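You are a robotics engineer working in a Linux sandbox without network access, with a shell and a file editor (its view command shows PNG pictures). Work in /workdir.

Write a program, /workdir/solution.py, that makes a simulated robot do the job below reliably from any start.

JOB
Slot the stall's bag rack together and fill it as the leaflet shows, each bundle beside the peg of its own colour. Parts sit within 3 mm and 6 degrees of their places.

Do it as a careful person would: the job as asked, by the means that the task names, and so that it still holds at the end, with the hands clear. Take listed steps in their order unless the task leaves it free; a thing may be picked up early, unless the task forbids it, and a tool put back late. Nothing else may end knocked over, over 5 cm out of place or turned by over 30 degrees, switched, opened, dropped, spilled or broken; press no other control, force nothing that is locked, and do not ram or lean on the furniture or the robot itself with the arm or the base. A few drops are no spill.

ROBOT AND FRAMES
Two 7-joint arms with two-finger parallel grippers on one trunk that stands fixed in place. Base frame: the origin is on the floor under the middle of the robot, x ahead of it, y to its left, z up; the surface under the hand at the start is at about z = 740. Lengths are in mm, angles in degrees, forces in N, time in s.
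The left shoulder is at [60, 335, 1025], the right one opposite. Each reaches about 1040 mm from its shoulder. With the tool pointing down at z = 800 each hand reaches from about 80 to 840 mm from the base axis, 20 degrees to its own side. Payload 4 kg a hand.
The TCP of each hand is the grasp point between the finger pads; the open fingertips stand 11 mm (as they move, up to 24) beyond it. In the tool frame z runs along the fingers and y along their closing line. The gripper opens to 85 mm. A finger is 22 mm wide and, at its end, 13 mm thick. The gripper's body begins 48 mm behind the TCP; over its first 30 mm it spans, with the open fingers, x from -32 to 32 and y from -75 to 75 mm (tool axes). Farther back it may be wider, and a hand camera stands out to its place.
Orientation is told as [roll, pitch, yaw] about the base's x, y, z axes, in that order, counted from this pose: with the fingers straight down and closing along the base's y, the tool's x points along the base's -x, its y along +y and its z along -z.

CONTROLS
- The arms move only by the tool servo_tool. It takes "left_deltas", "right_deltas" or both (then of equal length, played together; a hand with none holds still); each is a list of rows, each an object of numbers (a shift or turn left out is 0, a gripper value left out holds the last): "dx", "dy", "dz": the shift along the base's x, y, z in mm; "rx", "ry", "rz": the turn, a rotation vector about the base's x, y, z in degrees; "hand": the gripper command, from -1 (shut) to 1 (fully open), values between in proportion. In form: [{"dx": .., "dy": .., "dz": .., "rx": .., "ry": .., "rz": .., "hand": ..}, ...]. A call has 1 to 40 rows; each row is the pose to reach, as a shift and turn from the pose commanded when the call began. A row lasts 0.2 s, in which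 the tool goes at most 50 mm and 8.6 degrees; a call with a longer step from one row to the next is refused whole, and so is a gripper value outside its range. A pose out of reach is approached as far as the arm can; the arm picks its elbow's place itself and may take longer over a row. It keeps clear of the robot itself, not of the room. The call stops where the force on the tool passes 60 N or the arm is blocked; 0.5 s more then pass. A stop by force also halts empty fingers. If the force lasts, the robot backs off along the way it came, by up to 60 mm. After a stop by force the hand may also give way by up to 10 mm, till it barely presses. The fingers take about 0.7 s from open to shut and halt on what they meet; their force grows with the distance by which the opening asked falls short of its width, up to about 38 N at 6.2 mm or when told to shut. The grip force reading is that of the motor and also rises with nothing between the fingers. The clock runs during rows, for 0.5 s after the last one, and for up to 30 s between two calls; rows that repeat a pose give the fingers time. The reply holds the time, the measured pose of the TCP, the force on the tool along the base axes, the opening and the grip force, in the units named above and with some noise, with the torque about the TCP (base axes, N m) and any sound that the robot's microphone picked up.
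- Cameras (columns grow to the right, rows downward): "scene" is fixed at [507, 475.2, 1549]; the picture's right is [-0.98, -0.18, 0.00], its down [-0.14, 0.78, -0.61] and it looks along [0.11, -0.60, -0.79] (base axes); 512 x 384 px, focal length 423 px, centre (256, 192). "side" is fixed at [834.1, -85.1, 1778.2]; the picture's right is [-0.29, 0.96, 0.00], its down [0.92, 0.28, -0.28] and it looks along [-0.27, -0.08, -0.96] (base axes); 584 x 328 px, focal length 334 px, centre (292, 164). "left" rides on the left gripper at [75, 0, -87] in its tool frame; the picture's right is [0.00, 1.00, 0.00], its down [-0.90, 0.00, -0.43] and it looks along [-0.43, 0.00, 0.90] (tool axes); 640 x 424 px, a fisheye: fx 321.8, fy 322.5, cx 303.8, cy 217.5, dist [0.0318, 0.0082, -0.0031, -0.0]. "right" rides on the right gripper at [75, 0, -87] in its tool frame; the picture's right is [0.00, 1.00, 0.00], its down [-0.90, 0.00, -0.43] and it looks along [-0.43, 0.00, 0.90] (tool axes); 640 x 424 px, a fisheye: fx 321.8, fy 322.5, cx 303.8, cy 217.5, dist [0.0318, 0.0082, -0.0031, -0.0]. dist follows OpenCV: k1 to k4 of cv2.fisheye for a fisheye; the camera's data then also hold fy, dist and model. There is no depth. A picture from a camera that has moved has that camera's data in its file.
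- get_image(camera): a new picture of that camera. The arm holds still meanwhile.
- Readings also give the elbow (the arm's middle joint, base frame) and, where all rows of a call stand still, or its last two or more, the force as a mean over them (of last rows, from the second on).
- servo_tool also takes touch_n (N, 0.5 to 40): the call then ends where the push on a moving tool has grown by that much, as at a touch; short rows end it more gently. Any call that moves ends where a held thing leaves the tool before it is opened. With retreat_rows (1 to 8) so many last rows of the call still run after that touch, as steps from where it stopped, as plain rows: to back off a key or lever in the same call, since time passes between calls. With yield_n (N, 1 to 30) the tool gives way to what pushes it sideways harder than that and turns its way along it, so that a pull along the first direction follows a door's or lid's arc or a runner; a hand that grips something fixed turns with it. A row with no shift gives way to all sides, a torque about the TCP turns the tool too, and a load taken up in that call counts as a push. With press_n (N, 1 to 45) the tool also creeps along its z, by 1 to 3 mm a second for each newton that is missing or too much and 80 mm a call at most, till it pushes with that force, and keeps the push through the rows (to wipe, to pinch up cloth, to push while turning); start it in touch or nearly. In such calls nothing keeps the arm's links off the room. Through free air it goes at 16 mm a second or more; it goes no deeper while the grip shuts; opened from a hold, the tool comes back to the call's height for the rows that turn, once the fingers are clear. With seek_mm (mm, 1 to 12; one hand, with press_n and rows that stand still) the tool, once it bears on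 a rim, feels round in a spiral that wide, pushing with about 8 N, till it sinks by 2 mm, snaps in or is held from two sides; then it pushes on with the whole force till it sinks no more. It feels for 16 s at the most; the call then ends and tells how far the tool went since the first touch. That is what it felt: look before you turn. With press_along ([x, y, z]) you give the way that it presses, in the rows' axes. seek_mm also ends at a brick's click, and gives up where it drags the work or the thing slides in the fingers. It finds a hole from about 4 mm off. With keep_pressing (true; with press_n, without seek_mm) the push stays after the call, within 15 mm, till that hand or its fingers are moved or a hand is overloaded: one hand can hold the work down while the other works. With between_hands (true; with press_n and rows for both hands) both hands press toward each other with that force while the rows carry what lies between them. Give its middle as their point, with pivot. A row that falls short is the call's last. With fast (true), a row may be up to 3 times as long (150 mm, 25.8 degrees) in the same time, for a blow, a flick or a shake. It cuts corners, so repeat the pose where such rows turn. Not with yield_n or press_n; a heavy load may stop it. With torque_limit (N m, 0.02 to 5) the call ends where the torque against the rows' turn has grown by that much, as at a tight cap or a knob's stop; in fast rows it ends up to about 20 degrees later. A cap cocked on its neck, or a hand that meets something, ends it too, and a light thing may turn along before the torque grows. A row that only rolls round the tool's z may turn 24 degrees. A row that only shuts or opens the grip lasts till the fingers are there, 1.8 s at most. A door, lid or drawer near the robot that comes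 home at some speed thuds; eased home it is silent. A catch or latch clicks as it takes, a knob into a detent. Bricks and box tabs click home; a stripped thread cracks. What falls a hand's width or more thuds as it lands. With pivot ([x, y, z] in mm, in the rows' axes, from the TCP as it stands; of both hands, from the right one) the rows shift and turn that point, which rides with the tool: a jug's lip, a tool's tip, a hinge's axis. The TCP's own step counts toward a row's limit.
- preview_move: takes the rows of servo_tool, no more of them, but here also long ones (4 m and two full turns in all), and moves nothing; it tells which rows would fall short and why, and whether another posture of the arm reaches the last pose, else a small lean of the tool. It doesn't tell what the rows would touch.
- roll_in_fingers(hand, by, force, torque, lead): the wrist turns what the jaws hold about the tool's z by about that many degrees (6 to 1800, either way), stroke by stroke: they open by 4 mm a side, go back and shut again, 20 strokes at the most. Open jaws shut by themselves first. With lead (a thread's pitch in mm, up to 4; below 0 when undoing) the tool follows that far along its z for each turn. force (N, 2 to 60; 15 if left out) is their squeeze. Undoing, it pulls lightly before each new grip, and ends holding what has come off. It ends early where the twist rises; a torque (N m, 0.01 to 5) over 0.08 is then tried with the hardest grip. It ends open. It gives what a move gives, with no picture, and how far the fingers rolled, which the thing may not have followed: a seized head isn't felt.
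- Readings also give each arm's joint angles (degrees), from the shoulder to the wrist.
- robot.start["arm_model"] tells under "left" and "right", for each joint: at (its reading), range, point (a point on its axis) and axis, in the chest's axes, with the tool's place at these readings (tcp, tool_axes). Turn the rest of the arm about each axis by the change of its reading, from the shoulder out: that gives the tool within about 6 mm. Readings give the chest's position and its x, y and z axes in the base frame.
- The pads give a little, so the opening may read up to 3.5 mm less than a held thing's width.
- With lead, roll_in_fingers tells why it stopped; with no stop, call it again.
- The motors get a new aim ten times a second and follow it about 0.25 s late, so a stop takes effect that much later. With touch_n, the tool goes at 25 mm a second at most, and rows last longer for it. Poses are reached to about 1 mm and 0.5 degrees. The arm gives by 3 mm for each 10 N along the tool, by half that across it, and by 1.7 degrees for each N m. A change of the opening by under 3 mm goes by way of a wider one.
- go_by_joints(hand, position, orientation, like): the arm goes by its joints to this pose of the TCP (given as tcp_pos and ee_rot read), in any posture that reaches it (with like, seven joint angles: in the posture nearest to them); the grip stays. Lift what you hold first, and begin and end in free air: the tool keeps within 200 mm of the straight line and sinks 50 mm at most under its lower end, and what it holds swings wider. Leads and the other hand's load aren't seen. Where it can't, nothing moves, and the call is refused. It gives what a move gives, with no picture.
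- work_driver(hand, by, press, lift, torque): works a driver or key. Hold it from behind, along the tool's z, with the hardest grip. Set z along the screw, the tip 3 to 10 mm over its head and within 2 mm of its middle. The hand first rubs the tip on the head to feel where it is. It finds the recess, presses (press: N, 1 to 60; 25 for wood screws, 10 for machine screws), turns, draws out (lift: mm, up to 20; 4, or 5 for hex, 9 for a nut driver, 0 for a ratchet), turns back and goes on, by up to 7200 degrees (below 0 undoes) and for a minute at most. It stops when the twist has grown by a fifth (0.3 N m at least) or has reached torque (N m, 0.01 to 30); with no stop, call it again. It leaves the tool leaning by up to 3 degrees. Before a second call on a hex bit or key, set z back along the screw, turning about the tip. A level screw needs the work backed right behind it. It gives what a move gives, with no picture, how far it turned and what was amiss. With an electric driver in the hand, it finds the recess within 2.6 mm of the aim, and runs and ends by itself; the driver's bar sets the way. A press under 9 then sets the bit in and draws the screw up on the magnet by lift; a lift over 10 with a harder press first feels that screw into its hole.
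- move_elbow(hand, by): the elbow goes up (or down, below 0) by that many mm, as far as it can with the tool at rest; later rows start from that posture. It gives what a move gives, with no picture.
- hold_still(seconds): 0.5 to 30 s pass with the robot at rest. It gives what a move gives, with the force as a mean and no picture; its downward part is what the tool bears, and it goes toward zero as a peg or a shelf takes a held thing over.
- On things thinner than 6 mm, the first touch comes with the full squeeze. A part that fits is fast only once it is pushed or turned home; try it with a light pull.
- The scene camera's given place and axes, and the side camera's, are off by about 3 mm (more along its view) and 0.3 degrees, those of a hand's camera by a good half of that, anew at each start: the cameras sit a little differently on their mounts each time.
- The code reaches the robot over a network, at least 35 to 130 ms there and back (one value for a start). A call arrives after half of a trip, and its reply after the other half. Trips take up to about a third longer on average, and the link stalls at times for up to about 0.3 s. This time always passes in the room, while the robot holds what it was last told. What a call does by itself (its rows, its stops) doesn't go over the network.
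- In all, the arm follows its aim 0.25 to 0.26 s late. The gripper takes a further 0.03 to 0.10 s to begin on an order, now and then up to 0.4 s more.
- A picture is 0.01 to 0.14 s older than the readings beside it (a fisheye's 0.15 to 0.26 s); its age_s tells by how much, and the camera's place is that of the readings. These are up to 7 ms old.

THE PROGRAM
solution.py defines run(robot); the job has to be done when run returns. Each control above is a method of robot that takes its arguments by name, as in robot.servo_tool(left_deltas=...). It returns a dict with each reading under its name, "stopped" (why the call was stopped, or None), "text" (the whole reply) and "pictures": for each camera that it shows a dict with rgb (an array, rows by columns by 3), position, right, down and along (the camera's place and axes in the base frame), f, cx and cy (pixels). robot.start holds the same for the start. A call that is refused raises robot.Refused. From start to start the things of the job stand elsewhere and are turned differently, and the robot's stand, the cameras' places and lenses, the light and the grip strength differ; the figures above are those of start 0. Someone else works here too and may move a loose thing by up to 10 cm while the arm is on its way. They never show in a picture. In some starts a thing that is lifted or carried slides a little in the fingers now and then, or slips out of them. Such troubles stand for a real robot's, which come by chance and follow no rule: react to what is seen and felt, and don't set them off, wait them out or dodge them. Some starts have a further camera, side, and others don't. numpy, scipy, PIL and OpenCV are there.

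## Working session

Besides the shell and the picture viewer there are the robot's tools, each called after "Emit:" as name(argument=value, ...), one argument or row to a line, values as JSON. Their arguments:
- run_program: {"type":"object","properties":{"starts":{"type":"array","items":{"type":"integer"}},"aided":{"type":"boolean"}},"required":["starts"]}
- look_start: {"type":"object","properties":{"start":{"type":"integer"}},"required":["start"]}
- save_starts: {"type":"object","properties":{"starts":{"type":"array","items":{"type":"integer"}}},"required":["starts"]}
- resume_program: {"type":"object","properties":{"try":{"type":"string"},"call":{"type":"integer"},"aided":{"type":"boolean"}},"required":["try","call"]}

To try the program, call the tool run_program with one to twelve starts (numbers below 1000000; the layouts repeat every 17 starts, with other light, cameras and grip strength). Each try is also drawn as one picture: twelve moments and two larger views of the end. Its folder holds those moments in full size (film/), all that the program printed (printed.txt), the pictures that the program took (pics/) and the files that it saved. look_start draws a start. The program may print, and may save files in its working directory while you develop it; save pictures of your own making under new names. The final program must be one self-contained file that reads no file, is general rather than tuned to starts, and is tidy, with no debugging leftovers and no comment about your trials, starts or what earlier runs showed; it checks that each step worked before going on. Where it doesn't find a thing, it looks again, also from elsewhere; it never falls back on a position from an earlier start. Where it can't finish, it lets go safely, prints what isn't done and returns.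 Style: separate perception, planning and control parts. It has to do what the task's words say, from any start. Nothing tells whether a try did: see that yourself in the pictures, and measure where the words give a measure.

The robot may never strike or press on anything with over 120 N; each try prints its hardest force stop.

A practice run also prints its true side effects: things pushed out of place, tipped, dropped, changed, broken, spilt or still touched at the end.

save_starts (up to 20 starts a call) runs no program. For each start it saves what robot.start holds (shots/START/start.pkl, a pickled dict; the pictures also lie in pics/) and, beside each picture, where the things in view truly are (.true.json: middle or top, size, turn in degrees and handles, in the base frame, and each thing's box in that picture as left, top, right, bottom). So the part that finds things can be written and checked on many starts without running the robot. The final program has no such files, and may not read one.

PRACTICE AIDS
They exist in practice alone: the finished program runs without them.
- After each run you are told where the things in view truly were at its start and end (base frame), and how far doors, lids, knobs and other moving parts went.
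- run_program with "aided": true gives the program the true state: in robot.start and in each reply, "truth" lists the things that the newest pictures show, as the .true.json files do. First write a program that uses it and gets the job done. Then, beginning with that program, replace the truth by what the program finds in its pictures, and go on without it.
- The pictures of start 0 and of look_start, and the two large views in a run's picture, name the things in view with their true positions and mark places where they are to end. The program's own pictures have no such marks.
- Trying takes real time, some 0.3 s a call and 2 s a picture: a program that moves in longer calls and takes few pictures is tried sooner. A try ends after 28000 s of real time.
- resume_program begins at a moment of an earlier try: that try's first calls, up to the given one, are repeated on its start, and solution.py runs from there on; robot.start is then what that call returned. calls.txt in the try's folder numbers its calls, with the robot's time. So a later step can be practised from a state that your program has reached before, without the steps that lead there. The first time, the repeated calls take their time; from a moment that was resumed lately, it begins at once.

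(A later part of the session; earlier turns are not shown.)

```bash
cd /workdir; wc -l src/*.py; cat src/55_plan.py
```

```text
    17 src/00_head.py
   155 src/10_geom.py
   195 src/20_shapes.py
   218 src/30_vision.py
   281 src/35_find.py
   139 src/37_fallen.py
   146 src/40_scene.py
   202 src/45_observe.py
   105 src/50_reach.py
   349 src/55_plan.py
   127 src/60_control.py
   301 src/70_job.py
  2235 total


def route(arm, start, goal, body, obstacles, other_arm, spin):
    """A way up, across and down that keeps the body (boxes in the tool frame) clear, as three legs."""
    ends = np.array([start, goal])
    clear_ends, apart = body.gaps(ends, obstacles), min(40.0, arm.gaps(ends[:1], body, other_arm)[0] - 5)
    reach = length(body.corners()[:, :2]).max()
    best, best_slack = None, -4.0
    for height in np.arange(min(start[2, 3], goal[2, 3]), 1140, 15.0):
        a, b = (shift(z=max(height - end[2, 3], 0)) @ end for end in ends)
        across = arm.between(a, b, np.linspace(0, 1, 41), spin)
        legs = [arm.pulled_in(leg) for leg in (line(start, a, 8), across, line(b, goal, 8))]
        path = np.concatenate(legs)
        needed = np.full(len(path), 24.0)
        for end, clear in zip(ends, clear_ends):
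            strayed = length(place_of(path - end)[:, :2]) + reach * length(path[:, :3, 0] - end[:3, 0])
            needed = np.minimum(needed, clear - 1 + 0.4 * strayed)
        slack = (body.gaps(path, obstacles) - needed).min()
        if (slack > best_slack and arm.margin(path[8:-8], strict=False).min() > 0
                and arm.gaps(path, body, other_arm).min() > apart):
            best, best_slack = legs, slack
            if slack >= 0:
                break
    return best


def eyes_round(target, away, slopes):
    """Points on rings above a target, at some angles from the vertical."""
    return np.array([apply(level(*target, azimuth) @ turn(Y, slope), away * Z)
                     for slope in slopes for azimuth in range(0, 360, 20)])


def poses_seeing(eye, target):
    """Tool poses that put the hand's camera at an eye point, with the target in view and clear of the fingers."""
    toward = swing(-Z, target - eye)
    turns = (Rotation.from_rotvec(np.repeat([[0.0], [0.35], [0.7], [1.0]], 18, 0) * toward, degrees=True)
             * Rotation.from_rotvec(np.tile(np.arange(0, 360, 20), 4)[:, None] * Z, degrees=True))
    poses = np.tile(np.eye(4), (len(turns), 1, 1))
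    poses[:, :3, :3] = turns.as_matrix() @ DOWN[:3, :3]
    poses[:, :3, 3] = eye - poses[:, :3, :3] @ place_of(CAMERA_MOUNT)
    return poses[in_view(poses, target)]


def in_view(tools, target):
    cameras = tools @ CAMERA_MOUNT
    right, down, along = np.einsum('ni,nij->jn', target - place_of(cameras), cameras[:, :3, :3])
    return (abs(right) < 0.5 * along) & (down > -0.42 * along) & (down < 0.03 * along)


def insight(shape, pose, eye, blockers, freedoms):
    """How firmly the edges that an eye sees pin down some of a thing's six freedoms (an information matrix)."""
    lines = shape.edges(apply(inv(pose), eye))
    lines = lines[~blockers.hide(eye, apply(pose, lines[:, :3]))]
    sight = lines[:, :3] - apply(inv(pose), eye)
    normals = np.cross(unit(sight), lines[:, 3:]) * (300 / length(sight))[:, None]
    rows = np.c_[normals, np.cross(lines[:, :3], normals) / shape.size.max() * 2][:, freedoms]
    return rows.T @ rows


# ======================================================================================================
# Planning: grasps and moves
# ======================================================================================================

class Grasps:
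    """The ways to hold a kind of part, as tool poses in its frame, and the turns that leave it looking the same."""

    def __init__(self, width, openings, release, choices, turns=(0, 180)):
        self.width, self.openings, self.release = width, openings, release
        self.poses = np.array([shift(x, 0, z) @ turn(Z, yaw) @ turn(Y, tilt) @ DOWN @ shift(z=bite - finger_reach(width))
                               for x, z, yaw, tilt, bite, _ in choices])
        self.costs = np.array([choice[-1] for choice in choices])
        self.symmetries = np.array([turn(Z, degrees) for degrees in turns])


def plate_grasps(shape, offsets):
    """Grasps on the top edge, best near the first offset, where the camera also sees the plate's end."""
    thickness, top = shape.size[1], shape.size[2] / 2
    return Grasps(thickness, (22.0, 30.0), thickness + 10,
                  [(x, top - depth, 0, tilt, 12, 0.04 * abs(x - offsets[0]) + abs(tilt - 2) / 12 + (24 - depth) / 3)
                   for x in offsets for depth in (24, 14, 12, 9, 6) for tilt in (0, -10, 10, -20, 20, -30, 30, -40, 40, 50)])


GRASPS = {
    SIDE: plate_grasps(SIDE, (-24, 0, 24)),
    WALL: plate_grasps(WALL, (-22, 0, 22)),
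    SIGN: plate_grasps(SIGN, (-20, 0, 20, 40)),
    POST: Grasps(16.0, (28.0, 36.0), 26.0,
                 [(0, z, yaw, tilt, 12, 0.07 * abs(tilt) + (z - 44) / 3)
                  for z in (44, 54) for yaw in (0, 90) for tilt in range(-40, 51, 10)]),
    BUNDLE: Grasps(34.0, (41.0, 46.0, 54.0, 68.0), 40.0,
                   [(x, 57.5 - depth, 0, tilt, 6, 0.06 * abs(x) + 0.08 * abs(tilt) + 0.75 * (28 - depth))
                    for x in (0, -20, 20, -40, 40) for tilt in (0, -12, 12, -24, 24, 36) for depth in (16, 22, 28)]),
    PEG: Grasps(19.0, (26.0, 32.0), 26.0,
                [(side * x, z, 0, side * tilt, bite, cost) for side in (1, -1) for x, z, tilt, bite, cost in (
                    (0, 4, 0, 10, 0), (0, 4, 6, 10, 0), (0, 4, 10, 9, 0.2), (0, 3, 15, 8, 0.5), (4.5, 4, 0, 10, 0.7),
                    (4.5, 4, 5, 10, 0.7), (5.5, 5, -2.5, 9, 1.5), (0, 1, 30, 4, 2), (0, -0.4, 45, 1, 3), (0, 2.4, 60, 3.5, 3), (0, 3, 75, 5.5, 2),
                    (0, 0, 90, 8, 1), (0, 5, 90, 8, 2), (0, -5, 90, 8, 2), (0, -3, 105, 5.5, 2), (0, -2.4, 120, 3.5, 3),
                    (0, 0.4, 135, 1, 3))], range(0, 360, 15))}


def clearance_cost(gaps):
    return np.where(gaps > 0, 10 / np.maximum(gaps, 1.5) - 1 + 12 * np.maximum(1.5 - gaps, 0), np.inf)


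@dataclass
class Option:
    """One end of a move: the part's pose as gripped (in the frame of its place), the opening and any drop."""
    local: np.ndarray
    opening: float
    drop: float


@dataclass
class Move:
    part: Part
    arm: Arm
    grasp: np.ndarray
    pick: Option
    target: Place
    put: Option
    cost: float


def cost_of(chain):
    return sum(move.cost + 12 for move in chain) if chain else np.inf


class Planner:
    """Chooses hands, grasps and stops on the way for the scene as it is known."""

    def __init__(self, scene, arms):
        self.scene, self.arms = scene, arms
        self.wear = {(part, arm): np.zeros(len(GRASPS[part.shape].poses)) for part in scene.parts for arm in arms}

    def tried(self, move):
        """Make a grasp dearer, so that a move which has to be made again is made another way."""
        self.wear[move.part, move.arm] += 1.5 * (GRASPS[move.part.shape].poses == move.grasp).all((1, 2))

    def variants(self, part, place, picking):
        """The part's poses in the grip at a place, with their costs and drops.

        A loose plate or bundle can be tipped over by the closing fingers, which brings a far one within reach, and
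        a bundle can be let go a little above its seat, where the fingers have no room to go down with it.
        """
        shape, local = part.shape, place.local
        choices = [(local, 0.0, 0.0)]
        upright = self.scene.pose(place)[2, 2] > 0.95
        if picking and upright and (shape, place.frame) == (BUNDLE, 'table'):
            pivot = shift(z=10)
            choices += [(shift(z=abs(lean) / 8) @ local @ pivot @ turn(X, lean) @ inv(pivot), 6 + abs(lean) / 2, 0.0)
                        for lean in (-21, -14, -7, 7, 14, 21)]
        elif picking and place.frame == 'stand':
            pivot = shift(z=7 - shape.size[2] / 2)
            foot = level(*place_of(local @ pivot), yaw_of(local))
            choices = [(foot @ turn(X, lean) @ inv(pivot), abs(lean), 0.0) for lean in (0, -2.5, 2.5, -4.5, 4.5)]
        elif not picking and shape is BUNDLE and place.depth:
            choices += [(local, 1 + 0.5 * drop, drop) for drop in np.arange(9.0, 40.0, 3.0)]
        return [(pose @ turned, cost, drop) for pose, cost, drop in choices for turned in GRASPS[shape].symmetries]

    def options(self, part, place, arm, picking, ignored=(), poses=None):
        """For each of the part's grasps, the cost of its best use at a place (or infinity), and that use."""
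        grasps, frame = GRASPS[part.shape], self.scene.frames[place.frame]
        variants = self.variants(part, place, picking)
        poses = grasps.poses if poses is None else poses
        tools = np.array([shift(z=drop) @ frame @ local for local, _, drop in variants])[:, None] @ poses
        margins = np.minimum(arm.margin(tools), arm.margin(shift(z=place.depth + 12) @ tools))
        costs = (np.array([cost for _, cost, _ in variants])[:, None] + 0.08 * np.maximum(45 - margins, 0)
                 + 0.03 * np.maximum(angle(tools[..., :3, 2], -Z) - 45, 0) + 0.01 * np.maximum(-arm.sign * tools[..., 1, 3], 0))
        costs[(margins < 1) | (tools[..., 2, 2] > (-0.94 if place.snug and not picking else -0.3))] = np.inf
        others = self.scene.obstacles([part, *ignored]).near(place_of(self.scene.pose(place)), 420)
        live = np.isfinite(costs)
        costs[live] += clearance_cost(gripper_boxes(grasps.width).gaps(tools[live], others, 10.0))
        live = np.isfinite(costs)
        itself = part.shape.boxes.at(self.scene.pose(place)) if picking and part.shape is not PEG else Boxes()
        widths = np.array(grasps.openings if picking else [grasps.release])
        gaps = np.array([np.minimum(gripper_boxes(width).gaps(tools[live], others + itself, 10.0),
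                                    (width - grasps.width) / 2 if picking else 10.0) for width in widths])
        openings = np.zeros(costs.shape)
        openings[live] = widths[gaps.argmax(0)]
        costs[live] += clearance_cost(gaps.max(0))
        best = costs.argmin(0)
        return costs.min(0), [Option(variants[v][0], openings[v, g], variants[v][2]) for g, v in enumerate(best)]

    def put_with(self, part, arm, grasp, places):
        """The best of some places, with its option, for a part that is held by a grasp; None if there is none."""
        found = [(*self.options(part, place, arm, False, poses=grasp[None]), place) for place in places]
        costs, options, place = min(found, key=lambda entry: entry[0][0], default=([np.inf], None, None))
        return (place, options[0]) if np.isfinite(costs[0]) else None

    def moves(self, part, stops, ignored=()):
        """The cheapest chain of moves that takes a part to one of the last stops, by way of the earlier ones.

        The stops are given as lists of places; the search takes in one more list at a time, from the last.
        """
        known = {}

        def at(place, arm, picking):
            if (place, arm, picking) not in known:
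                known[place, arm, picking] = self.options(part, place, arm, picking, ignored)
            return known[place, arm, picking]

        def hop(source, target):
            found = []
            for arm in self.arms:
                pick_costs, picks = at(source, arm, True)
                if np.isfinite(pick_costs).any():
                    put_costs, puts = at(target, arm, False)
                    costs = pick_costs + put_costs + GRASPS[part.shape].costs + self.wear[part, arm]
                    g = costs.argmin()
                    if np.isfinite(costs[g]):
                        found.append(Move(part, arm, GRASPS[part.shape].poses[g], picks[g], target, puts[g], costs[g]))
            return min(found, key=lambda move: move.cost, default=None)

        def cheapest(source, onward):
            return min(([move, *rest] for target, rest in onward if (move := hop(source, target))),
                       key=cost_of, default=None)

        if not any(np.isfinite(at(part.place, arm, True)[0]).any() for arm in self.arms):
            return None
        onward = [(place, []) for place in stops[-1]]
        for places in stops[-2::-1]:
            if (chain := cheapest(part.place, onward)) and cost_of(chain) < 45:
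                return chain
            onward += [(place, chain) for place in places if (chain := cheapest(place, onward))]
        return cheapest(part.place, onward)

    def free_places(self, part, yaws):
        """For each arm and yaw, the two nearest places on the bare table that have room round them."""
        scene = self.scene
        points, room = scene.table
        here = place_of(scene.pose(part.place) if part.place else scene.frames['rack'])
        obstacles = scene.boxes([part])
        if part.shape is BUNDLE:
            busy = [PEG.boxes.at(scene.pose(peg.place)) for peg in scene.all(PEG) if peg.place]
            busy += [scene.FIXTURES[name].boxes.at(scene.frames[name]) for name in ('rack', 'stand')]
            obstacles += sum(busy, Boxes()).grown(65)
        rest = shift(z=PEG.RADIUS) @ turn(Y, 90) if part.shape is PEG else shift(z=part.shape.size[2] / 2)
        spots = points[(room > 30) & (points[:, :2] % 10 == 0).all(1)]
        spots = spots[np.argsort(length(spots - here))]
        found = []
        for yaw, arm in itertools.product(yaws, self.arms):
            poses = np.tile(level(0, 0, 0, yaw) @ rest, (len(spots), 1, 1))
            poses[:, :3, 3] += spots
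            above = np.tile(turn(Z, 180) @ DOWN, (len(spots), 1, 1))
            above[:, :3, 3] = spots + 140 * Z
            poses = poses[arm.margin(above) > 0]
            corners = apply(poses, part.shape.boxes.corners())[..., :2]
            cells = np.clip(np.round((corners - points[0, :2]) / 5), 0, (points[-1, :2] - points[0, :2]) / 5).astype(int)
            poses = poses[room.reshape(-1, int(np.ptp(points[:, 0]) / 5) + 1)[cells[..., 1], cells[..., 0]].min(1) > 12]
            poses = poses[part.shape.boxes.gaps(poses, obstacles, 80.0) > (70 if part.shape is PEG else 28)]
            for _ in range(2):
                found += [Place('table', pose) for pose in poses[:1]]
                poses = poses[(length(place_of(poses)[:, None] - place_of(poses[:1])) > 70).all(1)]
        return found

    def stops_for(self, part):
        """Where a part can be set down to be gripped anew, as lists in the order in which it would pass them."""
        scene = self.scene
        bare = not any(other.seat or scene.on_rack(other) for other in scene.parts if other is not part)
        if part.shape is PEG:
            on_base = [Place('rack', level(0, y, PEG.RADIUS, yaw) @ turn(Y, 90))
                       for yaw in range(0, 360, 90) for y in (-50, 30)]
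            in_sockets = [Place('rack', shift(x, POST_Y, PEG.HALF), SOCKET_DEPTH) for x in (-POST_X, POST_X)]
            in_bar = [Place('bar', shift(x, 0, PEG.HALF), SOCKET_DEPTH, True) for x in BAR_HOLES]
            return [on_base if bare else self.free_places(part, range(0, 360, 90)), scene.vacant(in_sockets),
                    scene.vacant(in_bar)]
        if part.shape is BUNDLE:
            on_base = [Place('rack', level(0, y, BUNDLE.size[2] / 2)) for y in (-50, 0)]
            return [on_base if bare else [], self.free_places(part, (0, 90))]
        if part.shape is POST:
            return [scene.vacant([Place('bar', post_in_bar(np.eye(4), x), SOCKET_DEPTH) for x in BAR_POSTS])]
        height = STAND_FLOOR + part.shape.size[2] / 2
        return [scene.vacant([Place('stand', shift(0, y, height), SOCKET_DEPTH) for y in scene.slots])]

    def chain(self, part, stops):
        """The moves that bring a part to one of the last stops, led by any that clear bundles out of its way."""
        best = self.moves(part, stops)
        if cost_of(best) < 40 * len(best or ()):
            return best
        here = place_of(self.scene.pose(part.place))
        loose = [other for other in self.scene.all(BUNDLE) if other is not part and other.place and not other.seat
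                 and BUNDLE.boxes.at(self.scene.pose(other.place)).distances(here[None]).min() < 110]
        aside = {other: self.moves(other, self.stops_for(other)) for other in loose}
        for count in (1, 2, 3):
            for blockers in itertools.combinations([other for other in loose if aside[other]], count):
                if rest := self.moves(part, stops, blockers):
                    best = min(best, [move for other in blockers for move in aside[other]] + rest, key=cost_of)
        return best

    def to_seat(self, part):
        """A chain of moves into the rack; of like seats the farthest is filled first, so as not to hide the others."""
        seats = sorted(self.scene.open_seats(part), key=lambda seat: -round(self.scene.pose(seat)[0, 3] / 30))
        return self.chain(part, [*self.stops_for(part), seats[:1]])

    def next_move(self):
        """What to do next, by the leaflet's order; None if there is no way on.

        Stray things are first taken off the rack, and fallen pegs are stood in the bar while the bare base still
        leaves room to turn them.
        """
        scene = self.scene
        todo = [part for part in scene.due() if part.place]
        strays = [part for part in scene.parts if not part.seat and part not in todo and scene.on_rack(part)]
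        fallen = [peg for peg in scene.all(PEG) if peg.place and scene.pose(peg.place)[2, 2] < 0.9
                  and not any(part.seat for part in scene.parts)]
        for parts in (strays, fallen):
            if chain := min((self.chain(part, self.stops_for(part)) for part in parts), key=cost_of, default=None):
                return chain[0]
        for parts in [[part for part in todo if scene.on_rack(part)], *([part] for part in todo if part.shape is BUNDLE), todo]:
            if chain := min(map(self.to_seat, parts), key=cost_of, default=None):
                return chain[0]
        return None

    def lookouts(self, hands, eyes, spot):
        """Poses that see a spot from one of some eye points, best first, for hands given with their arms and poses."""
        obstacles = self.scene.obstacles() + Boxes.spanning((0, 1500, -1500, 1500, TABLE, TABLE + 150))
        target, found = np.r_[spot[:2], TABLE + 50], []
        for (hand, arm, present), eye in itertools.product(hands, eyes):
            poses = poses_seeing(eye, target)
            poses = poses[arm.margin(poses) > 15]
            poses = poses[gripper_boxes(85).gaps(poses, obstacles, 40.0) > 30]
            if len(poses):
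                effort = (length(place_of(poses - present)) / 1500 + length((poses - present)[:, :3, 0]) / 8
                          + np.maximum(60 - arm.margin(poses), 0) / 200 - arm.sign * spot[1] / 500
                          + length(eye - eyes.mean(0)) / 300)
                found.append((effort.min(), hand, poses[effort.argmin()]))
        return [(hand, pose) for _, hand, pose in sorted(found, key=lambda entry: entry[0])]

    def watchposts(self, arm, present, part, pose, tool, working):
        """Poses from which an idle hand's camera adds most to the working hand's own view of a part, best first."""
        blockers = self.scene.boxes([part]) + working
        target = place_of(pose) - 0.3 * part.shape.size[2] * Z
        freedoms = sliding_freedoms(inv(tool) @ pose)
        own = insight(part.shape, pose, place_of(tool @ CAMERA_MOUNT), blockers, freedoms) + 0.05 * np.eye(freedoms.sum())
        obstacles = self.scene.obstacles() + Boxes.spanning((0, 1500, -1500, 1500, TABLE, TABLE + 110))
        swept = sum((working.at(shift(z=z)) for z in (-110, -55, 15)), Boxes())
        body, found = gripper_boxes(85), []
        choices = [poses_seeing(eye, target) for eye in eyes_round(target, 320, (30, 45, 58))]
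        for poses in [present[None][in_view(present[None], target)], *choices]:
            poses = poses[arm.margin(poses) > 20]
            poses = poses[body.gaps(poses, obstacles, 40.0) > 30]
            poses = poses[arm.gaps(poses, body, swept) > 50]
            if len(poses):
                seen = insight(part.shape, pose, place_of(poses[0] @ CAMERA_MOUNT), blockers, freedoms)
                effort = (length(place_of(poses - present)) / 1500 + length((poses - present)[:, :3, 0]) / 8
                          + np.maximum(60 - arm.margin(poses), 0) / 200)
                merit = np.log(np.linalg.eigvalsh(own + seen)[0]) - effort.min() + 0.3 * (effort.min() < 0.02)
                found.append((merit, poses[effort.argmin()]))
        return [pose for _, pose in sorted(found, key=lambda entry: -entry[0])]
```

```bash
cd /workdir; cat src/60_control.py
```

```text
# ======================================================================================================
# Control
# ======================================================================================================

class Setback(Exception):
    """A step did not work out; the job plans anew."""


class Lost(Setback):
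    """Something is not where it was thought to be; the job looks over the table before it plans anew."""


class Hand:
    """One hand: its readings, its camera, what it holds and its basic moves."""

    def __init__(self, robot, side):
        self.robot, self.side, self.readings = robot, side, robot.start
        self.arm = Arm(side, robot.start['arm_model'][side], np.array(robot.start['chest position']))
        self.mount = CAMERA_MOUNT
        self.other = None
        self.part = None
        self.grip = np.eye(4)         # the held part's pose in the tool frame
        self.pose = self.measured()   # the tool's pose, as a blend of what was commanded and what was read
        self.gain = 1.0               # the share of the last reading in that blend

    def reading(self, name):
        return np.array(self.readings[f'{self.side}_{name}'], float)

    def measured(self):
        roll, pitch, yaw = self.reading('ee_rot')
        return shift(*self.reading('tcp_pos')) @ turn(Z, yaw) @ turn(Y, pitch) @ turn(X, roll) @ DOWN

    @property
    def width(self):
        return float(self.reading('width'))

    @property
    def spin(self):
        return -self.arm.sign * self.reading('joint angles')[6]

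    def holds(self, shape):
        return -min(3.5, 0.6 * GRASPS[shape].width) < self.width - GRASPS[shape].width < 3

    def body(self, width=None):
        """The hand with what it holds, in the tool frame."""
        return gripper_boxes(width or self.width) + (self.part.shape.boxes.at(self.grip) if self.part else Boxes())

    def boxes(self):
        """The room that the hand and its arm take up."""
        elbow, wrist = self.reading('elbow'), apply(self.pose, -self.arm.hand * Z)
        return (gripper_boxes(self.width).at(self.pose) + Boxes.bar(wrist, elbow, 45)
                + Boxes.bar(elbow, self.arm.shoulder, 50))

    def shot_of(self, picture):
        return Shot(picture, self.boxes().grown(1.0) + self.other.boxes(), self.pose @ self.mount)

    def look(self):
        return self.shot_of(self.robot.get_image(camera=self.side)['pictures'][self.side])

    def servo(self, poses, opening=None, **options):
        """Play poses as the rows of one call; tells whether the hand got to the last of them."""
        start, rows = self.pose, []
        for pose in poses:
            six = np.r_[place_of(pose) - place_of(start), untwist(pose @ inv(start))[3:]]
            rows.append(dict(zip(('dx', 'dy', 'dz', 'rx', 'ry', 'rz'), np.round(six, 3).tolist())))
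            if opening is not None:
                rows[-1]['hand'] = float(np.clip(opening / 42.5 - 1, -1, 1))
        self.readings = self.other.readings = self.robot.servo_tool(**{f'{self.side}_deltas': rows}, **options)
        missed = untwist(inv(poses[-1]) @ self.measured())
        if self.readings['stopped'] or length(missed[:3]) > 5: print('   servo', self.side, missed.round(1), self.reading('wrist_force'), (self.readings['stopped'] or '')[:90])  # DBG
        free = not self.readings['stopped'] and 'press_n' not in options
        arrived = free and length(missed[:3]) < 7 and length(missed[3:]) < 3
        doubt = self.gain + 0.05 + 1.7 * min(distance(start, poses[-1]) / 80, 1)
        self.gain = doubt / (doubt + 1) if arrived else 1.0
        self.pose = poses[-1] @ twist(self.gain * missed)
        return arrived

    @property
    def wound_up(self):
        """Whether the shoulder is turned the other way round, where its first joint soon runs out of range."""
        first, second = self.reading('joint angles')[:2]
        return abs(first) > 95 or second < -30

    def unwind(self):
        """Take the usual posture, with the tool back at its present pose."""
        self.readings = self.other.readings = self.robot.go_by_joints(
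            hand=self.side, position=self.reading('tcp_pos').tolist(), orientation=self.reading('ee_rot').tolist(),
            like=[-15, 15, 0, 95, 0, 70, 0])
        self.pose, self.gain = self.measured(), 1.0
        print('   unwound', self.side, self.reading('joint angles'), self.readings['stopped'])  # DBG

    def follow(self, legs, opening=None, mm=40.0, degrees=7.0, **options):
        """Follow finely sampled paths one after the other, coming to rest between them."""
        rows, last = [], self.pose
        for leg in legs:
            if distance(last, leg[-1]) > 0.05 or turned_between(np.array([last, *leg])).sum() > 0.05:
                rows += [*resample(np.array([last, *leg]), mm, degrees), leg[-1]]
                last = leg[-1]
        rows = np.array([*rows, last])
        turned = turned_between(np.array([self.pose, *rows])).cumsum()
        calls = np.maximum(np.arange(len(rows)) // 40, 0) if turned[-1] < 150 else (turned // 140).astype(int)
        parts = [piece for call in np.unique(calls)
                 for piece in np.array_split(rows[calls == call], (np.sum(calls == call) + 39) // 40)]
        return all(self.servo(piece, opening, **options) for piece in parts)

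    def glide(self, goal, **options):
        """Go straight to a pose nearby."""
        return self.follow([self.arm.pulled_in(line(self.pose, goal))], **options)

    def feel(self, goal, force, mm=5.0):
        """Go straight to a pose, gently, unless something pushes back with this force."""
        return self.glide(goal, mm=mm, degrees=2.0, touch_n=force)

    def rise(self, by, force=15.0):
        return self.feel(shift(z=by) @ self.pose, force)

    def seek(self, radius):
        """Feel round on a rim for the way in, and push down."""
        self.servo([self.pose] * 3, press_n=11.0, press_along=[0, 0, -1], seek_mm=radius)

    def open(self, width):
        self.servo([self.pose] * 2, width)

    def shut(self):
        self.open(0.0)
```

```bash
cd /workdir; cat src/70_job.py; cat src/40_scene.py
```

```text
# ======================================================================================================
# The job
# ======================================================================================================

class Job:
    HOVERS = (50.0, 16.0)             # how far above its first possible contact a held part is looked at
    MOST_SETBACKS = 5

    def __init__(self, robot):
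        self.robot = robot
        self.hands = self.left, self.right = Hand(robot, 'left'), Hand(robot, 'right')
        self.left.other, self.right.other = self.right, self.left
        self.scene = Scene()
        self.observer = Observer(self.scene)
        self.planner = Planner(self.scene, [self.left.arm, self.right.arm])

    def hand_of(self, arm):
        return self.left if arm is self.left.arm else self.right

    # ---- getting about

    def way(self, hand, goal, opening=None):
        return route(hand.arm, hand.pose, hand.arm.pulled_in(goal[None])[0], hand.body(opening), self.scene.obstacles(),
                     hand.other.boxes(), hand.spin)

    def unwind(self, hand):
        if hand.wound_up and not hand.part and (aside := self.way(hand, hand.arm.parked())) and hand.follow(aside):
            hand.unwind()

    def travel(self, hand, goal, opening=None):
        """Take a hand to a pose by a clear way, sending the other hand aside if need be."""
        self.unwind(hand)
        legs = self.way(hand, goal, opening)
        if legs is None and (aside := self.way(hand.other, hand.other.arm.parked())):
            hand.other.follow(aside)
            legs = self.way(hand, goal, opening)
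        if legs is None:
            raise Setback(f'no clear way for the {hand.side} hand')
        arrived = hand.follow(legs, opening)
        self.check_grip(hand)
        if not arrived:
            raise Setback(f'the {hand.side} hand fell short')

    def check_grip(self, hand):
        if hand.part and not hand.holds(hand.part.shape):
            part, hand.part = hand.part, None
            self.scene.lose(part, hand.pose @ hand.grip)
            print('LOST', part, 'width', hand.width, 'at', place_of(hand.pose).round())  # DBG
            raise Lost(f'the {part} slipped out')

    # ---- looking

    def fixed_shots(self, pictures):
        arms = self.left.boxes() + self.right.boxes()
        return [Shot(picture, arms) for name, picture in pictures.items() if name not in ('left', 'right')]

    def tour(self, hand, stops):
        """Pictures from above, at stops given as x, y and yaw."""
        shots = []
        for x, y, yaw in stops:
            goal = level(x, y, TABLE + 250 + 130 * bool(hand.part), yaw) @ DOWN
            while hand.arm.margin(goal) < 10 and goal[0, 3] > 400:
                goal = shift(-10) @ goal
            self.travel(hand, goal, None if hand.part else 85.0)
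            shots.append(hand.look())
        return shots

    def first_look(self):
        """Locate the hands' cameras on their mounts, and the base and the leaflet on the table."""
        pictures = self.robot.start['pictures']
        for hand in self.hands:
            mount = camera_mount(pictures[hand.side], hand.pose)
            hand.mount = hand.mount if mount is None else mount
        shots = [hand.shot_of(pictures[hand.side]) for hand in self.hands] + self.fixed_shots(pictures)
        self.observer.find_rack(shots)
        if match := find_leaflet(shots, self.scene.frames['rack']):
            self.scene.frames['leaflet'] = match.pose
        return shots

    def survey(self, others=()):
        """Look over the whole table, and find anew all that is not yet seated."""
        scene = self.scene
        for hand in self.hands:
            if hand.pose[2, 3] < TABLE + 220:
                hand.glide(shift(z=TABLE + 240 - hand.pose[2, 3]) @ hand.pose)
        x, y, _ = place_of(scene.middle())
        shots = self.tour(self.left, [(x - 80, y + 250, 90), (x + 100, y + 250, 90), (x + 60, y + 230, 180), (x, y + 300, 270)])
        shots += self.tour(self.right, [(x, y - 60, 90), (x - 130, y - 350, 90), (x, y - 350, 90), (x + 130, y - 350, 90),
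                                        (x + 120, y - 300, 180), (x + 100, y - 230, 270), (x - 80, y - 230, 270)])
        self.observer.find_rack(shots)
        self.observer.recheck(shots)
        self.observer.find_missing(shots)
        print('missing', [str(part) for part in scene.parts if not part.place], list(scene.frames))  # DBG
        for part in scene.parts:
            if not part.place and not part.held and part.last is not None:
                self.observer.find_fallen(part, shots + self.circle(place_of(part.last)))
        scene.table = table_map([*others, *shots], scene.boxes())

    def circle(self, spot):
        """Pictures of a place on the table from all round."""
        shots = []
        hands = [hand for hand in self.hands if not hand.part]
        for eyes in np.split(eyes_round(np.r_[spot[:2], TABLE + 50], 330, (30,)), 6):
            for hand, pose in self.planner.lookouts([(hand, hand.arm, hand.pose) for hand in hands], eyes, spot)[:4]:
                try:
                    self.travel(hand, pose, 85.0)
                except Setback:
                    continue
                shots.append(hand.look())
                break
        return shots

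    def watch(self, hand):
        """Bring the other hand to where it sees the part that this one holds; tells whether there is such a place."""
        watcher = hand.other
        self.unwind(watcher)
        posts = self.planner.watchposts(watcher.arm, watcher.pose, hand.part, hand.pose @ hand.grip, hand.pose, hand.boxes())
        for post in posts[:6]:
            if distance(post, watcher.pose) < 0.01 and watcher.width > 80:
                return True
            if legs := self.way(watcher, post, 85.0):
                return watcher.follow(legs, 85.0)
        return False

    def look_at(self, hand, target, watched):
        """Pictures of a place from the working hand and the watching one, tied to the place's fixture."""
        shots = [hand.look()] + ([hand.other.look()] if watched else [])
        if target.frame not in ('rack', 'bar'):
            return shots
        held = hand.part.shape.boxes.at(hand.pose @ hand.grip).grown(1.0) if hand.part else Boxes()
        tied = self.observer.register(target.frame, shots, held)
        if not tied:
            raise Lost(f'the {target.frame} is not where it was')
        return tied

    # ---- one move

    def pick(self, hand, move):
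        """Look at the part from above, grip it and lift it clear."""
        scene, part = self.scene, move.part
        planned, gripped = scene.pose(part.place), scene.frames[part.place.frame] @ move.pick.local
        tool = gripped @ move.grasp
        height = max(45.0, TABLE + BUNDLE.size[2] + 40 - tool[2, 3])
        self.travel(hand, shift(z=height) @ tool, move.pick.opening)
        for above in (35.0, 0.0) if height > 75 else (0.0,):
            if not self.observer.confirm(part, [hand.look()]):
                scene.lose(part)
                raise Lost(f'the {part} is not where it was')
            goal = scene.pose(part.place) @ inv(planned) @ tool
            if distance(goal, tool) > 6 or length(untwist(inv(tool) @ goal)[3:]) > 12:
                raise Setback(f'the {part} has moved')
            hand.glide(shift(z=hand.pose[2, 3] - goal[2, 3] - 3) @ goal)
            if not hand.feel(shift(z=above) @ goal, 5.0) and distance(hand.pose, shift(z=above) @ goal) > 3:
                hand.rise(40.0)
                raise Lost(f'the fingers met something on their way to the {part}')
        hand.shut()
        if not hand.holds(part.shape):
            print('   width', hand.width)  # DBG
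            hand.open(move.pick.opening)
            hand.rise(50.0)
            raise Lost(f'the fingers missed the {part}')
        grip, depth = inv(move.grasp), part.place.depth
        hand.part, hand.grip = part, grip @ twist(sliding_freedoms(grip) * untwist(move.grasp @ inv(hand.pose) @ goal @ grip))
        part.place, part.seat, part.held = None, None, True
        lifted = hand.rise(depth + 10, 20.0)
        self.check_grip(hand)
        if not lifted:
            raise Setback(f'the {part} is stuck')

    def sight(self, hand, target, option, watched):
        """Measure the held part and its place; returns the tool's pose with the part in it, and whether it was seen."""
        shots = self.look_at(hand, target, watched)
        grip = self.observer.in_hand(hand.part, hand.pose, hand.grip, shots)
        hand.grip = hand.grip if grip is None else grip
        return self.scene.frames[target.frame] @ option.local @ inv(hand.grip), grip is not None

    def align(self, hand, target, option, height, watched):
        """Bring the held part to a height over its place, by sight; returns the tool's pose with the part in it."""
        goal = self.scene.frames[target.frame] @ option.local @ inv(hand.grip)
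        for _ in range(3):
            hand.feel(shift(z=height) @ goal, 8.0)
            self.check_grip(hand)
            before, (goal, _) = goal, self.sight(hand, target, option, watched)
            change = untwist(inv(before) @ goal)
            print('   change', change.round(1))  # DBG
            if length(change[:3]) < 4 and length(change[3:]) < 1.5:
                break
        return goal

    def lower(self, hand, goal, target, option):
        """Lower the held part to a tool pose, feeling for the way in where it bears early; tells whether it got there."""
        def short():
            return hand.pose[2, 3] - goal[2, 3]

        hand.feel(shift(z=max(target.depth, option.drop) + 6) @ goal, 6.0)
        if option.drop:
            return hand.feel(shift(z=option.drop) @ goal, 5.0, 3.0)
        hand.feel(shift(z=-12) @ goal, 5.0, 3.0)
        for _ in range(2):
            self.check_grip(hand)
            before = short()
            print('   short', round(short(), 1), (place_of(hand.pose) - place_of(goal)).round(1))  # DBG
            if before < 2.5 or not target.depth or (hand.part.shape is PEG and not target.snug):
                break
            hand.seek(3.0)
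            print('   sought', round(short(), 1), (place_of(hand.pose) - place_of(goal)).round(1))  # DBG
            if short() > before - 2:
                break
        return short() < 3.5

    def put(self, hand, target, option):
        """Set the held part into a place, let go of it and check where it rests."""
        scene, part = self.scene, hand.part
        high, low = max(target.depth, option.drop) + np.array(self.HOVERS)
        self.travel(hand, shift(z=high) @ scene.frames[target.frame] @ option.local @ inv(hand.grip))
        watched = self.watch(hand)
        for attempt in range(4):
            if attempt != 1:
                self.align(hand, target, option, high, watched)
            goal = self.align(hand, target, option, low, watched)
            if self.lower(hand, goal, target, option):
                goal, seen = self.sight(hand, target, option, watched)
                error = untwist(inv(shift(z=option.drop) @ goal @ hand.grip) @ hand.pose @ hand.grip)
                print('   home', seen, error.round(1))  # DBG
                if not target.depth or (length(error[:3]) < 5 and length(error[3:]) < 5):
                    break
            hand.rise(low - (hand.pose[2, 3] - goal[2, 3]), 25.0)
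            self.check_grip(hand)
        else:
            raise Setback(f'the {part} does not go in')
        if part.shape in (SIDE, WALL, POST, SIGN) or target.snug:
            hand.feel(shift(z=-15) @ hand.pose, 9.0, 2.5)
        hand.open(option.opening)
        hand.part, part.held, part.place = None, False, Place(target.frame, option.local, target.depth)
        hand.rise(45.0)
        if not self.observer.check_place(part, part.place, self.look_at(hand, target, watched)):
            scene.lose(part)
            raise Lost(f'the {part} is not where it was put')

    def put_away(self, hand, regrip):
        """Find a place for a part that is still held after a setback: its seat, or first one to grip it anew."""
        part = hand.part
        choices = self.planner.stops_for(part)[::-1]
        if part in self.scene.due():
            choices.insert(len(choices) if regrip else 0, self.scene.open_seats(part))
        for places in choices:
            if found := self.planner.put_with(part, hand.arm, inv(hand.grip), places):
                print('MOVE away', part, found[0].frame)  # DBG
                return self.put(hand, *found)
        raise Lost(f'there is no place for the {part}')

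    # ---- the steps

    def carry_on(self, regrip):
        """Work through the leaflet's steps from the present state."""
        for hand in self.hands:
            if hand.part:
                self.put_away(hand, regrip)
        for _ in range(4 * len(self.scene.parts)):
            if not self.scene.due():
                return
            move = self.planner.next_move()
            if move is None:
                raise Lost(f'no way was found to bring the {self.scene.due()[0]} into the rack')
            hand = self.hand_of(move.arm)
            print('MOVE', move.part, hand.side, move.target.frame, place_of(move.target.local).round(), round(move.cost), 'drop', move.put.drop, 't', self.left.readings['t'])  # DBG
            self.planner.tried(move)
            self.pick(hand, move)
            self.put(hand, move.target, move.put)

    def debug_hook(self):  # DBG
        if lost := [str(p) for p in self.scene.parts if not p.place and not p.held]:  # DBG
            raise RuntimeError(f'STOP missing {lost}')  # DBG

    def do(self):
        self.survey(self.first_look())
        setback = None
        for _ in range(self.MOST_SETBACKS):
            try:
                if isinstance(setback, Lost):
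                    self.survey()
                    self.debug_hook()  # DBG
                self.carry_on(regrip=not isinstance(setback, Lost))
                break
            except Setback as error:
                if 'no way was' in str(error) and str(error) == str(setback): break  # DBG
                setback = error
                print('Setback:', setback)
        for hand in self.hands:
            if not hand.part:
                self.travel(hand, hand.arm.parked(), 85.0)
        print('Not done:', [str(part) for part in self.scene.parts if not part.seat])


def run(robot):
    try:
        Job(robot).do()
    except Setback as setback:
        print('Not done:', setback)


# ======================================================================================================
# What is known about the table
# ======================================================================================================

@dataclass(eq=False)
class Place:
    """A place for a part, in one of the scene's frames."""
    frame: str
    local: np.ndarray
    depth: float = 0.0                # how far the part sinks in between other things
    snug: bool = False                # a peg's hole, which takes a firm grip from straight above
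    awry: bool = False                # the part has fallen there, and does not stand as such parts do


@dataclass(eq=False)
class Part:
    shape: Shape
    colour: str
    place: Place = None               # None while it is held or lost
    seat: Place = None                # the seat in the rack that it fills
    held: bool = False
    last: np.ndarray = None           # its pose when it was lost

    def __str__(self):
        return f'{self.colour} {self.shape.name}' if self.shape in (PEG, BUNDLE) else self.shape.name


def seats_for(part):
    """The seats in the rack that a part may fill."""
    def seat(x, y, foot, depth):
        middle = -PEG.TIP if part.shape is PEG else part.shape.size[2] / 2
        return Place('rack', level(x, y, foot + middle, 90 * (part.shape is SIDE)), depth, part.shape is PEG)

    if part.shape is SIDE:
        return [seat(x, 0, -SOCKET_DEPTH, SOCKET_DEPTH) for x in (GROOVE_X, -GROOVE_X)]
    if part.shape is WALL:
        return [seat(0, y, 0, SIDE.size[2] - SOCKET_DEPTH) for y in WALL_Y]
    if part.shape is POST:
        return [seat(x, POST_Y, -SOCKET_DEPTH, SOCKET_DEPTH) for x in (-POST_X, POST_X)]
    if part.shape is SIGN:
        depth = POST_SLOT + SIGN_NOTCH
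        return [seat(0, POST_Y, POST.size[2] - SOCKET_DEPTH - depth, depth)]
    y = BAY_Y[COLOURS.index(part.colour)]
    return [seat(PEG_X, y, -SOCKET_DEPTH, SOCKET_DEPTH) if part.shape is PEG else seat(0, y, 0, WALL.size[2])]


class Scene:
    FIXTURES = {'rack': BASE, 'bar': BAR, 'stand': STAND, 'leaflet': LEAFLET}

    def __init__(self):
        self.frames = {'table': np.eye(4)}
        self.parts = ([Part(SIDE, 'teal') for _ in range(2)] + [Part(WALL, 'wood') for _ in WALL_Y]
                      + [Part(PEG, colour) for colour in COLOURS] + [Part(POST, 'wood') for _ in range(2)]
                      + [Part(SIGN, 'orange')] + [Part(BUNDLE, colour) for colour in COLOURS])
        self.table = np.zeros((0, 3)), np.zeros(0)

    def all(self, shape):
        return [part for part in self.parts if part.shape is shape]

    def missing(self, shape):
        return [part for part in self.all(shape) if not part.place and not part.held]

    def due(self):
        """The parts that the leaflet's present step still asks for."""
        waiting = [part for part in self.parts if not part.seat]
        return [part for part in waiting if part.shape is waiting[0].shape]

    def middle(self):
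        return BASE.boxes.at(self.frames['rack']).poses[0]

    def on_rack(self, part):
        x, y, _ = apply(inv(self.frames['rack']), place_of(self.pose(part.place))) if part.place else (np.inf,) * 3
        return BASE_OUTLINE[0] < x < BASE_OUTLINE[1] and BASE_OUTLINE[2] < y < BASE_OUTLINE[3]

    def plates(self):
        return [part for part in self.parts if part.shape in (SIDE, WALL, SIGN)]

    def pose(self, place):
        return self.frames[place.frame] @ place.local

    def place_at(self, part, pose):
        """A part's pose as a place: in the frame of the fixture in which it stands, if there is one."""
        shape = part.shape
        body, lean = shape.boxes.at(pose), angle(pose[:3, 2], Z)
        bottom = body.heights()[0].min()
        beside = [box.heights()[1][0] for box in self.boxes([part, 'leaflet']).each()
                  if body.gaps(np.eye(4)[None], box)[0] < 5]
        depth = float(np.clip(max(beside, default=0) - bottom, 0, 70))
        upright = shape is PEG or lean < (4 if shape in (POST, BUNDLE) else 12)
        foot = apply(pose, [(0, 0, shape.boxes.heights()[0].min())])
        for name in {PEG: ('rack', 'bar'), POST: ('rack', 'bar'), BUNDLE: ('rack',)}.get(shape, ('stand',)):
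            if upright and name in self.frames:
                gap = self.FIXTURES[name].boxes.at(self.frames[name]).distances(foot).min()
                if gap < 3 and (depth > 6 or shape in (PEG, BUNDLE)):
                    return Place(name, inv(self.frames[name]) @ pose, depth)
        standing = shape is PEG or (shape is BUNDLE and upright and bottom < TABLE + 4)
        return Place('table', pose, depth, awry=not standing)

    def lose(self, part, pose=None):
        part.last = self.pose(part.place) if pose is None else pose
        part.place, part.seat, part.held = None, None, False

    def stored(self, name):
        return [part for part in self.parts if part.place and part.place.frame == name]

    def forget(self, name):
        for part in self.stored(name):
            part.place = None
        del self.frames[name]

    def fast(self, name):
        """The parts that stand in a fixture without play."""
        return [part for part in self.stored(name) if part.shape in (SIDE, WALL, POST) and (part.seat or name == 'bar')]

    def model(self, name):
        """A fixture together with the parts that stand fast in it, as one shape."""
        return assembly([(self.FIXTURES[name], np.eye(4))] + [(part.shape, part.place.local) for part in self.fast(name)])

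    def things(self, without=()):
        """The shapes and poses of everything on the table but some parts, or fixtures given by name."""
        return ([(shape, self.frames[name]) for name, shape in self.FIXTURES.items()
                 if name in self.frames and name not in without]
                + [(part.shape, self.pose(part.place)) for part in self.parts if part.place and part not in without])

    def boxes(self, without=()):
        return sum((shape.boxes.at(pose) for shape, pose in self.things(without)), Boxes())

    def obstacles(self, without=()):
        """What a hand has to keep clear of; it may come very near to the surfaces that parts rest on."""
        floors = Boxes.spanning((0, 1500, -1500, 1500, TABLE - 100, TABLE)) + self.boxes([*self.parts, 'leaflet'])
        return floors.at(shift(z=-1.5)) + self.boxes([*without, 'rack', 'bar', 'stand'])

    def lookalikes(self, peg):
        """The things that show a peg's colour too."""
        others = [part for part in self.parts if part is peg or part.colour != peg.colour]
        return self.boxes([*others, 'rack', 'bar', 'stand']).grown(2.5)

    def vacant(self, places):
        taken = self.boxes(self.FIXTURES)
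        return [place for place in places if place.frame in self.frames and taken.distances(place_of(self.pose(place))[None]).min(initial=99) > 5]

    def open_seats(self, part):
        taken = [other.seat.local for other in self.parts if other.seat and other is not part]
        return [seat for seat in seats_for(part) if all(distance(seat.local, local) > 1 for local in taken)]
```

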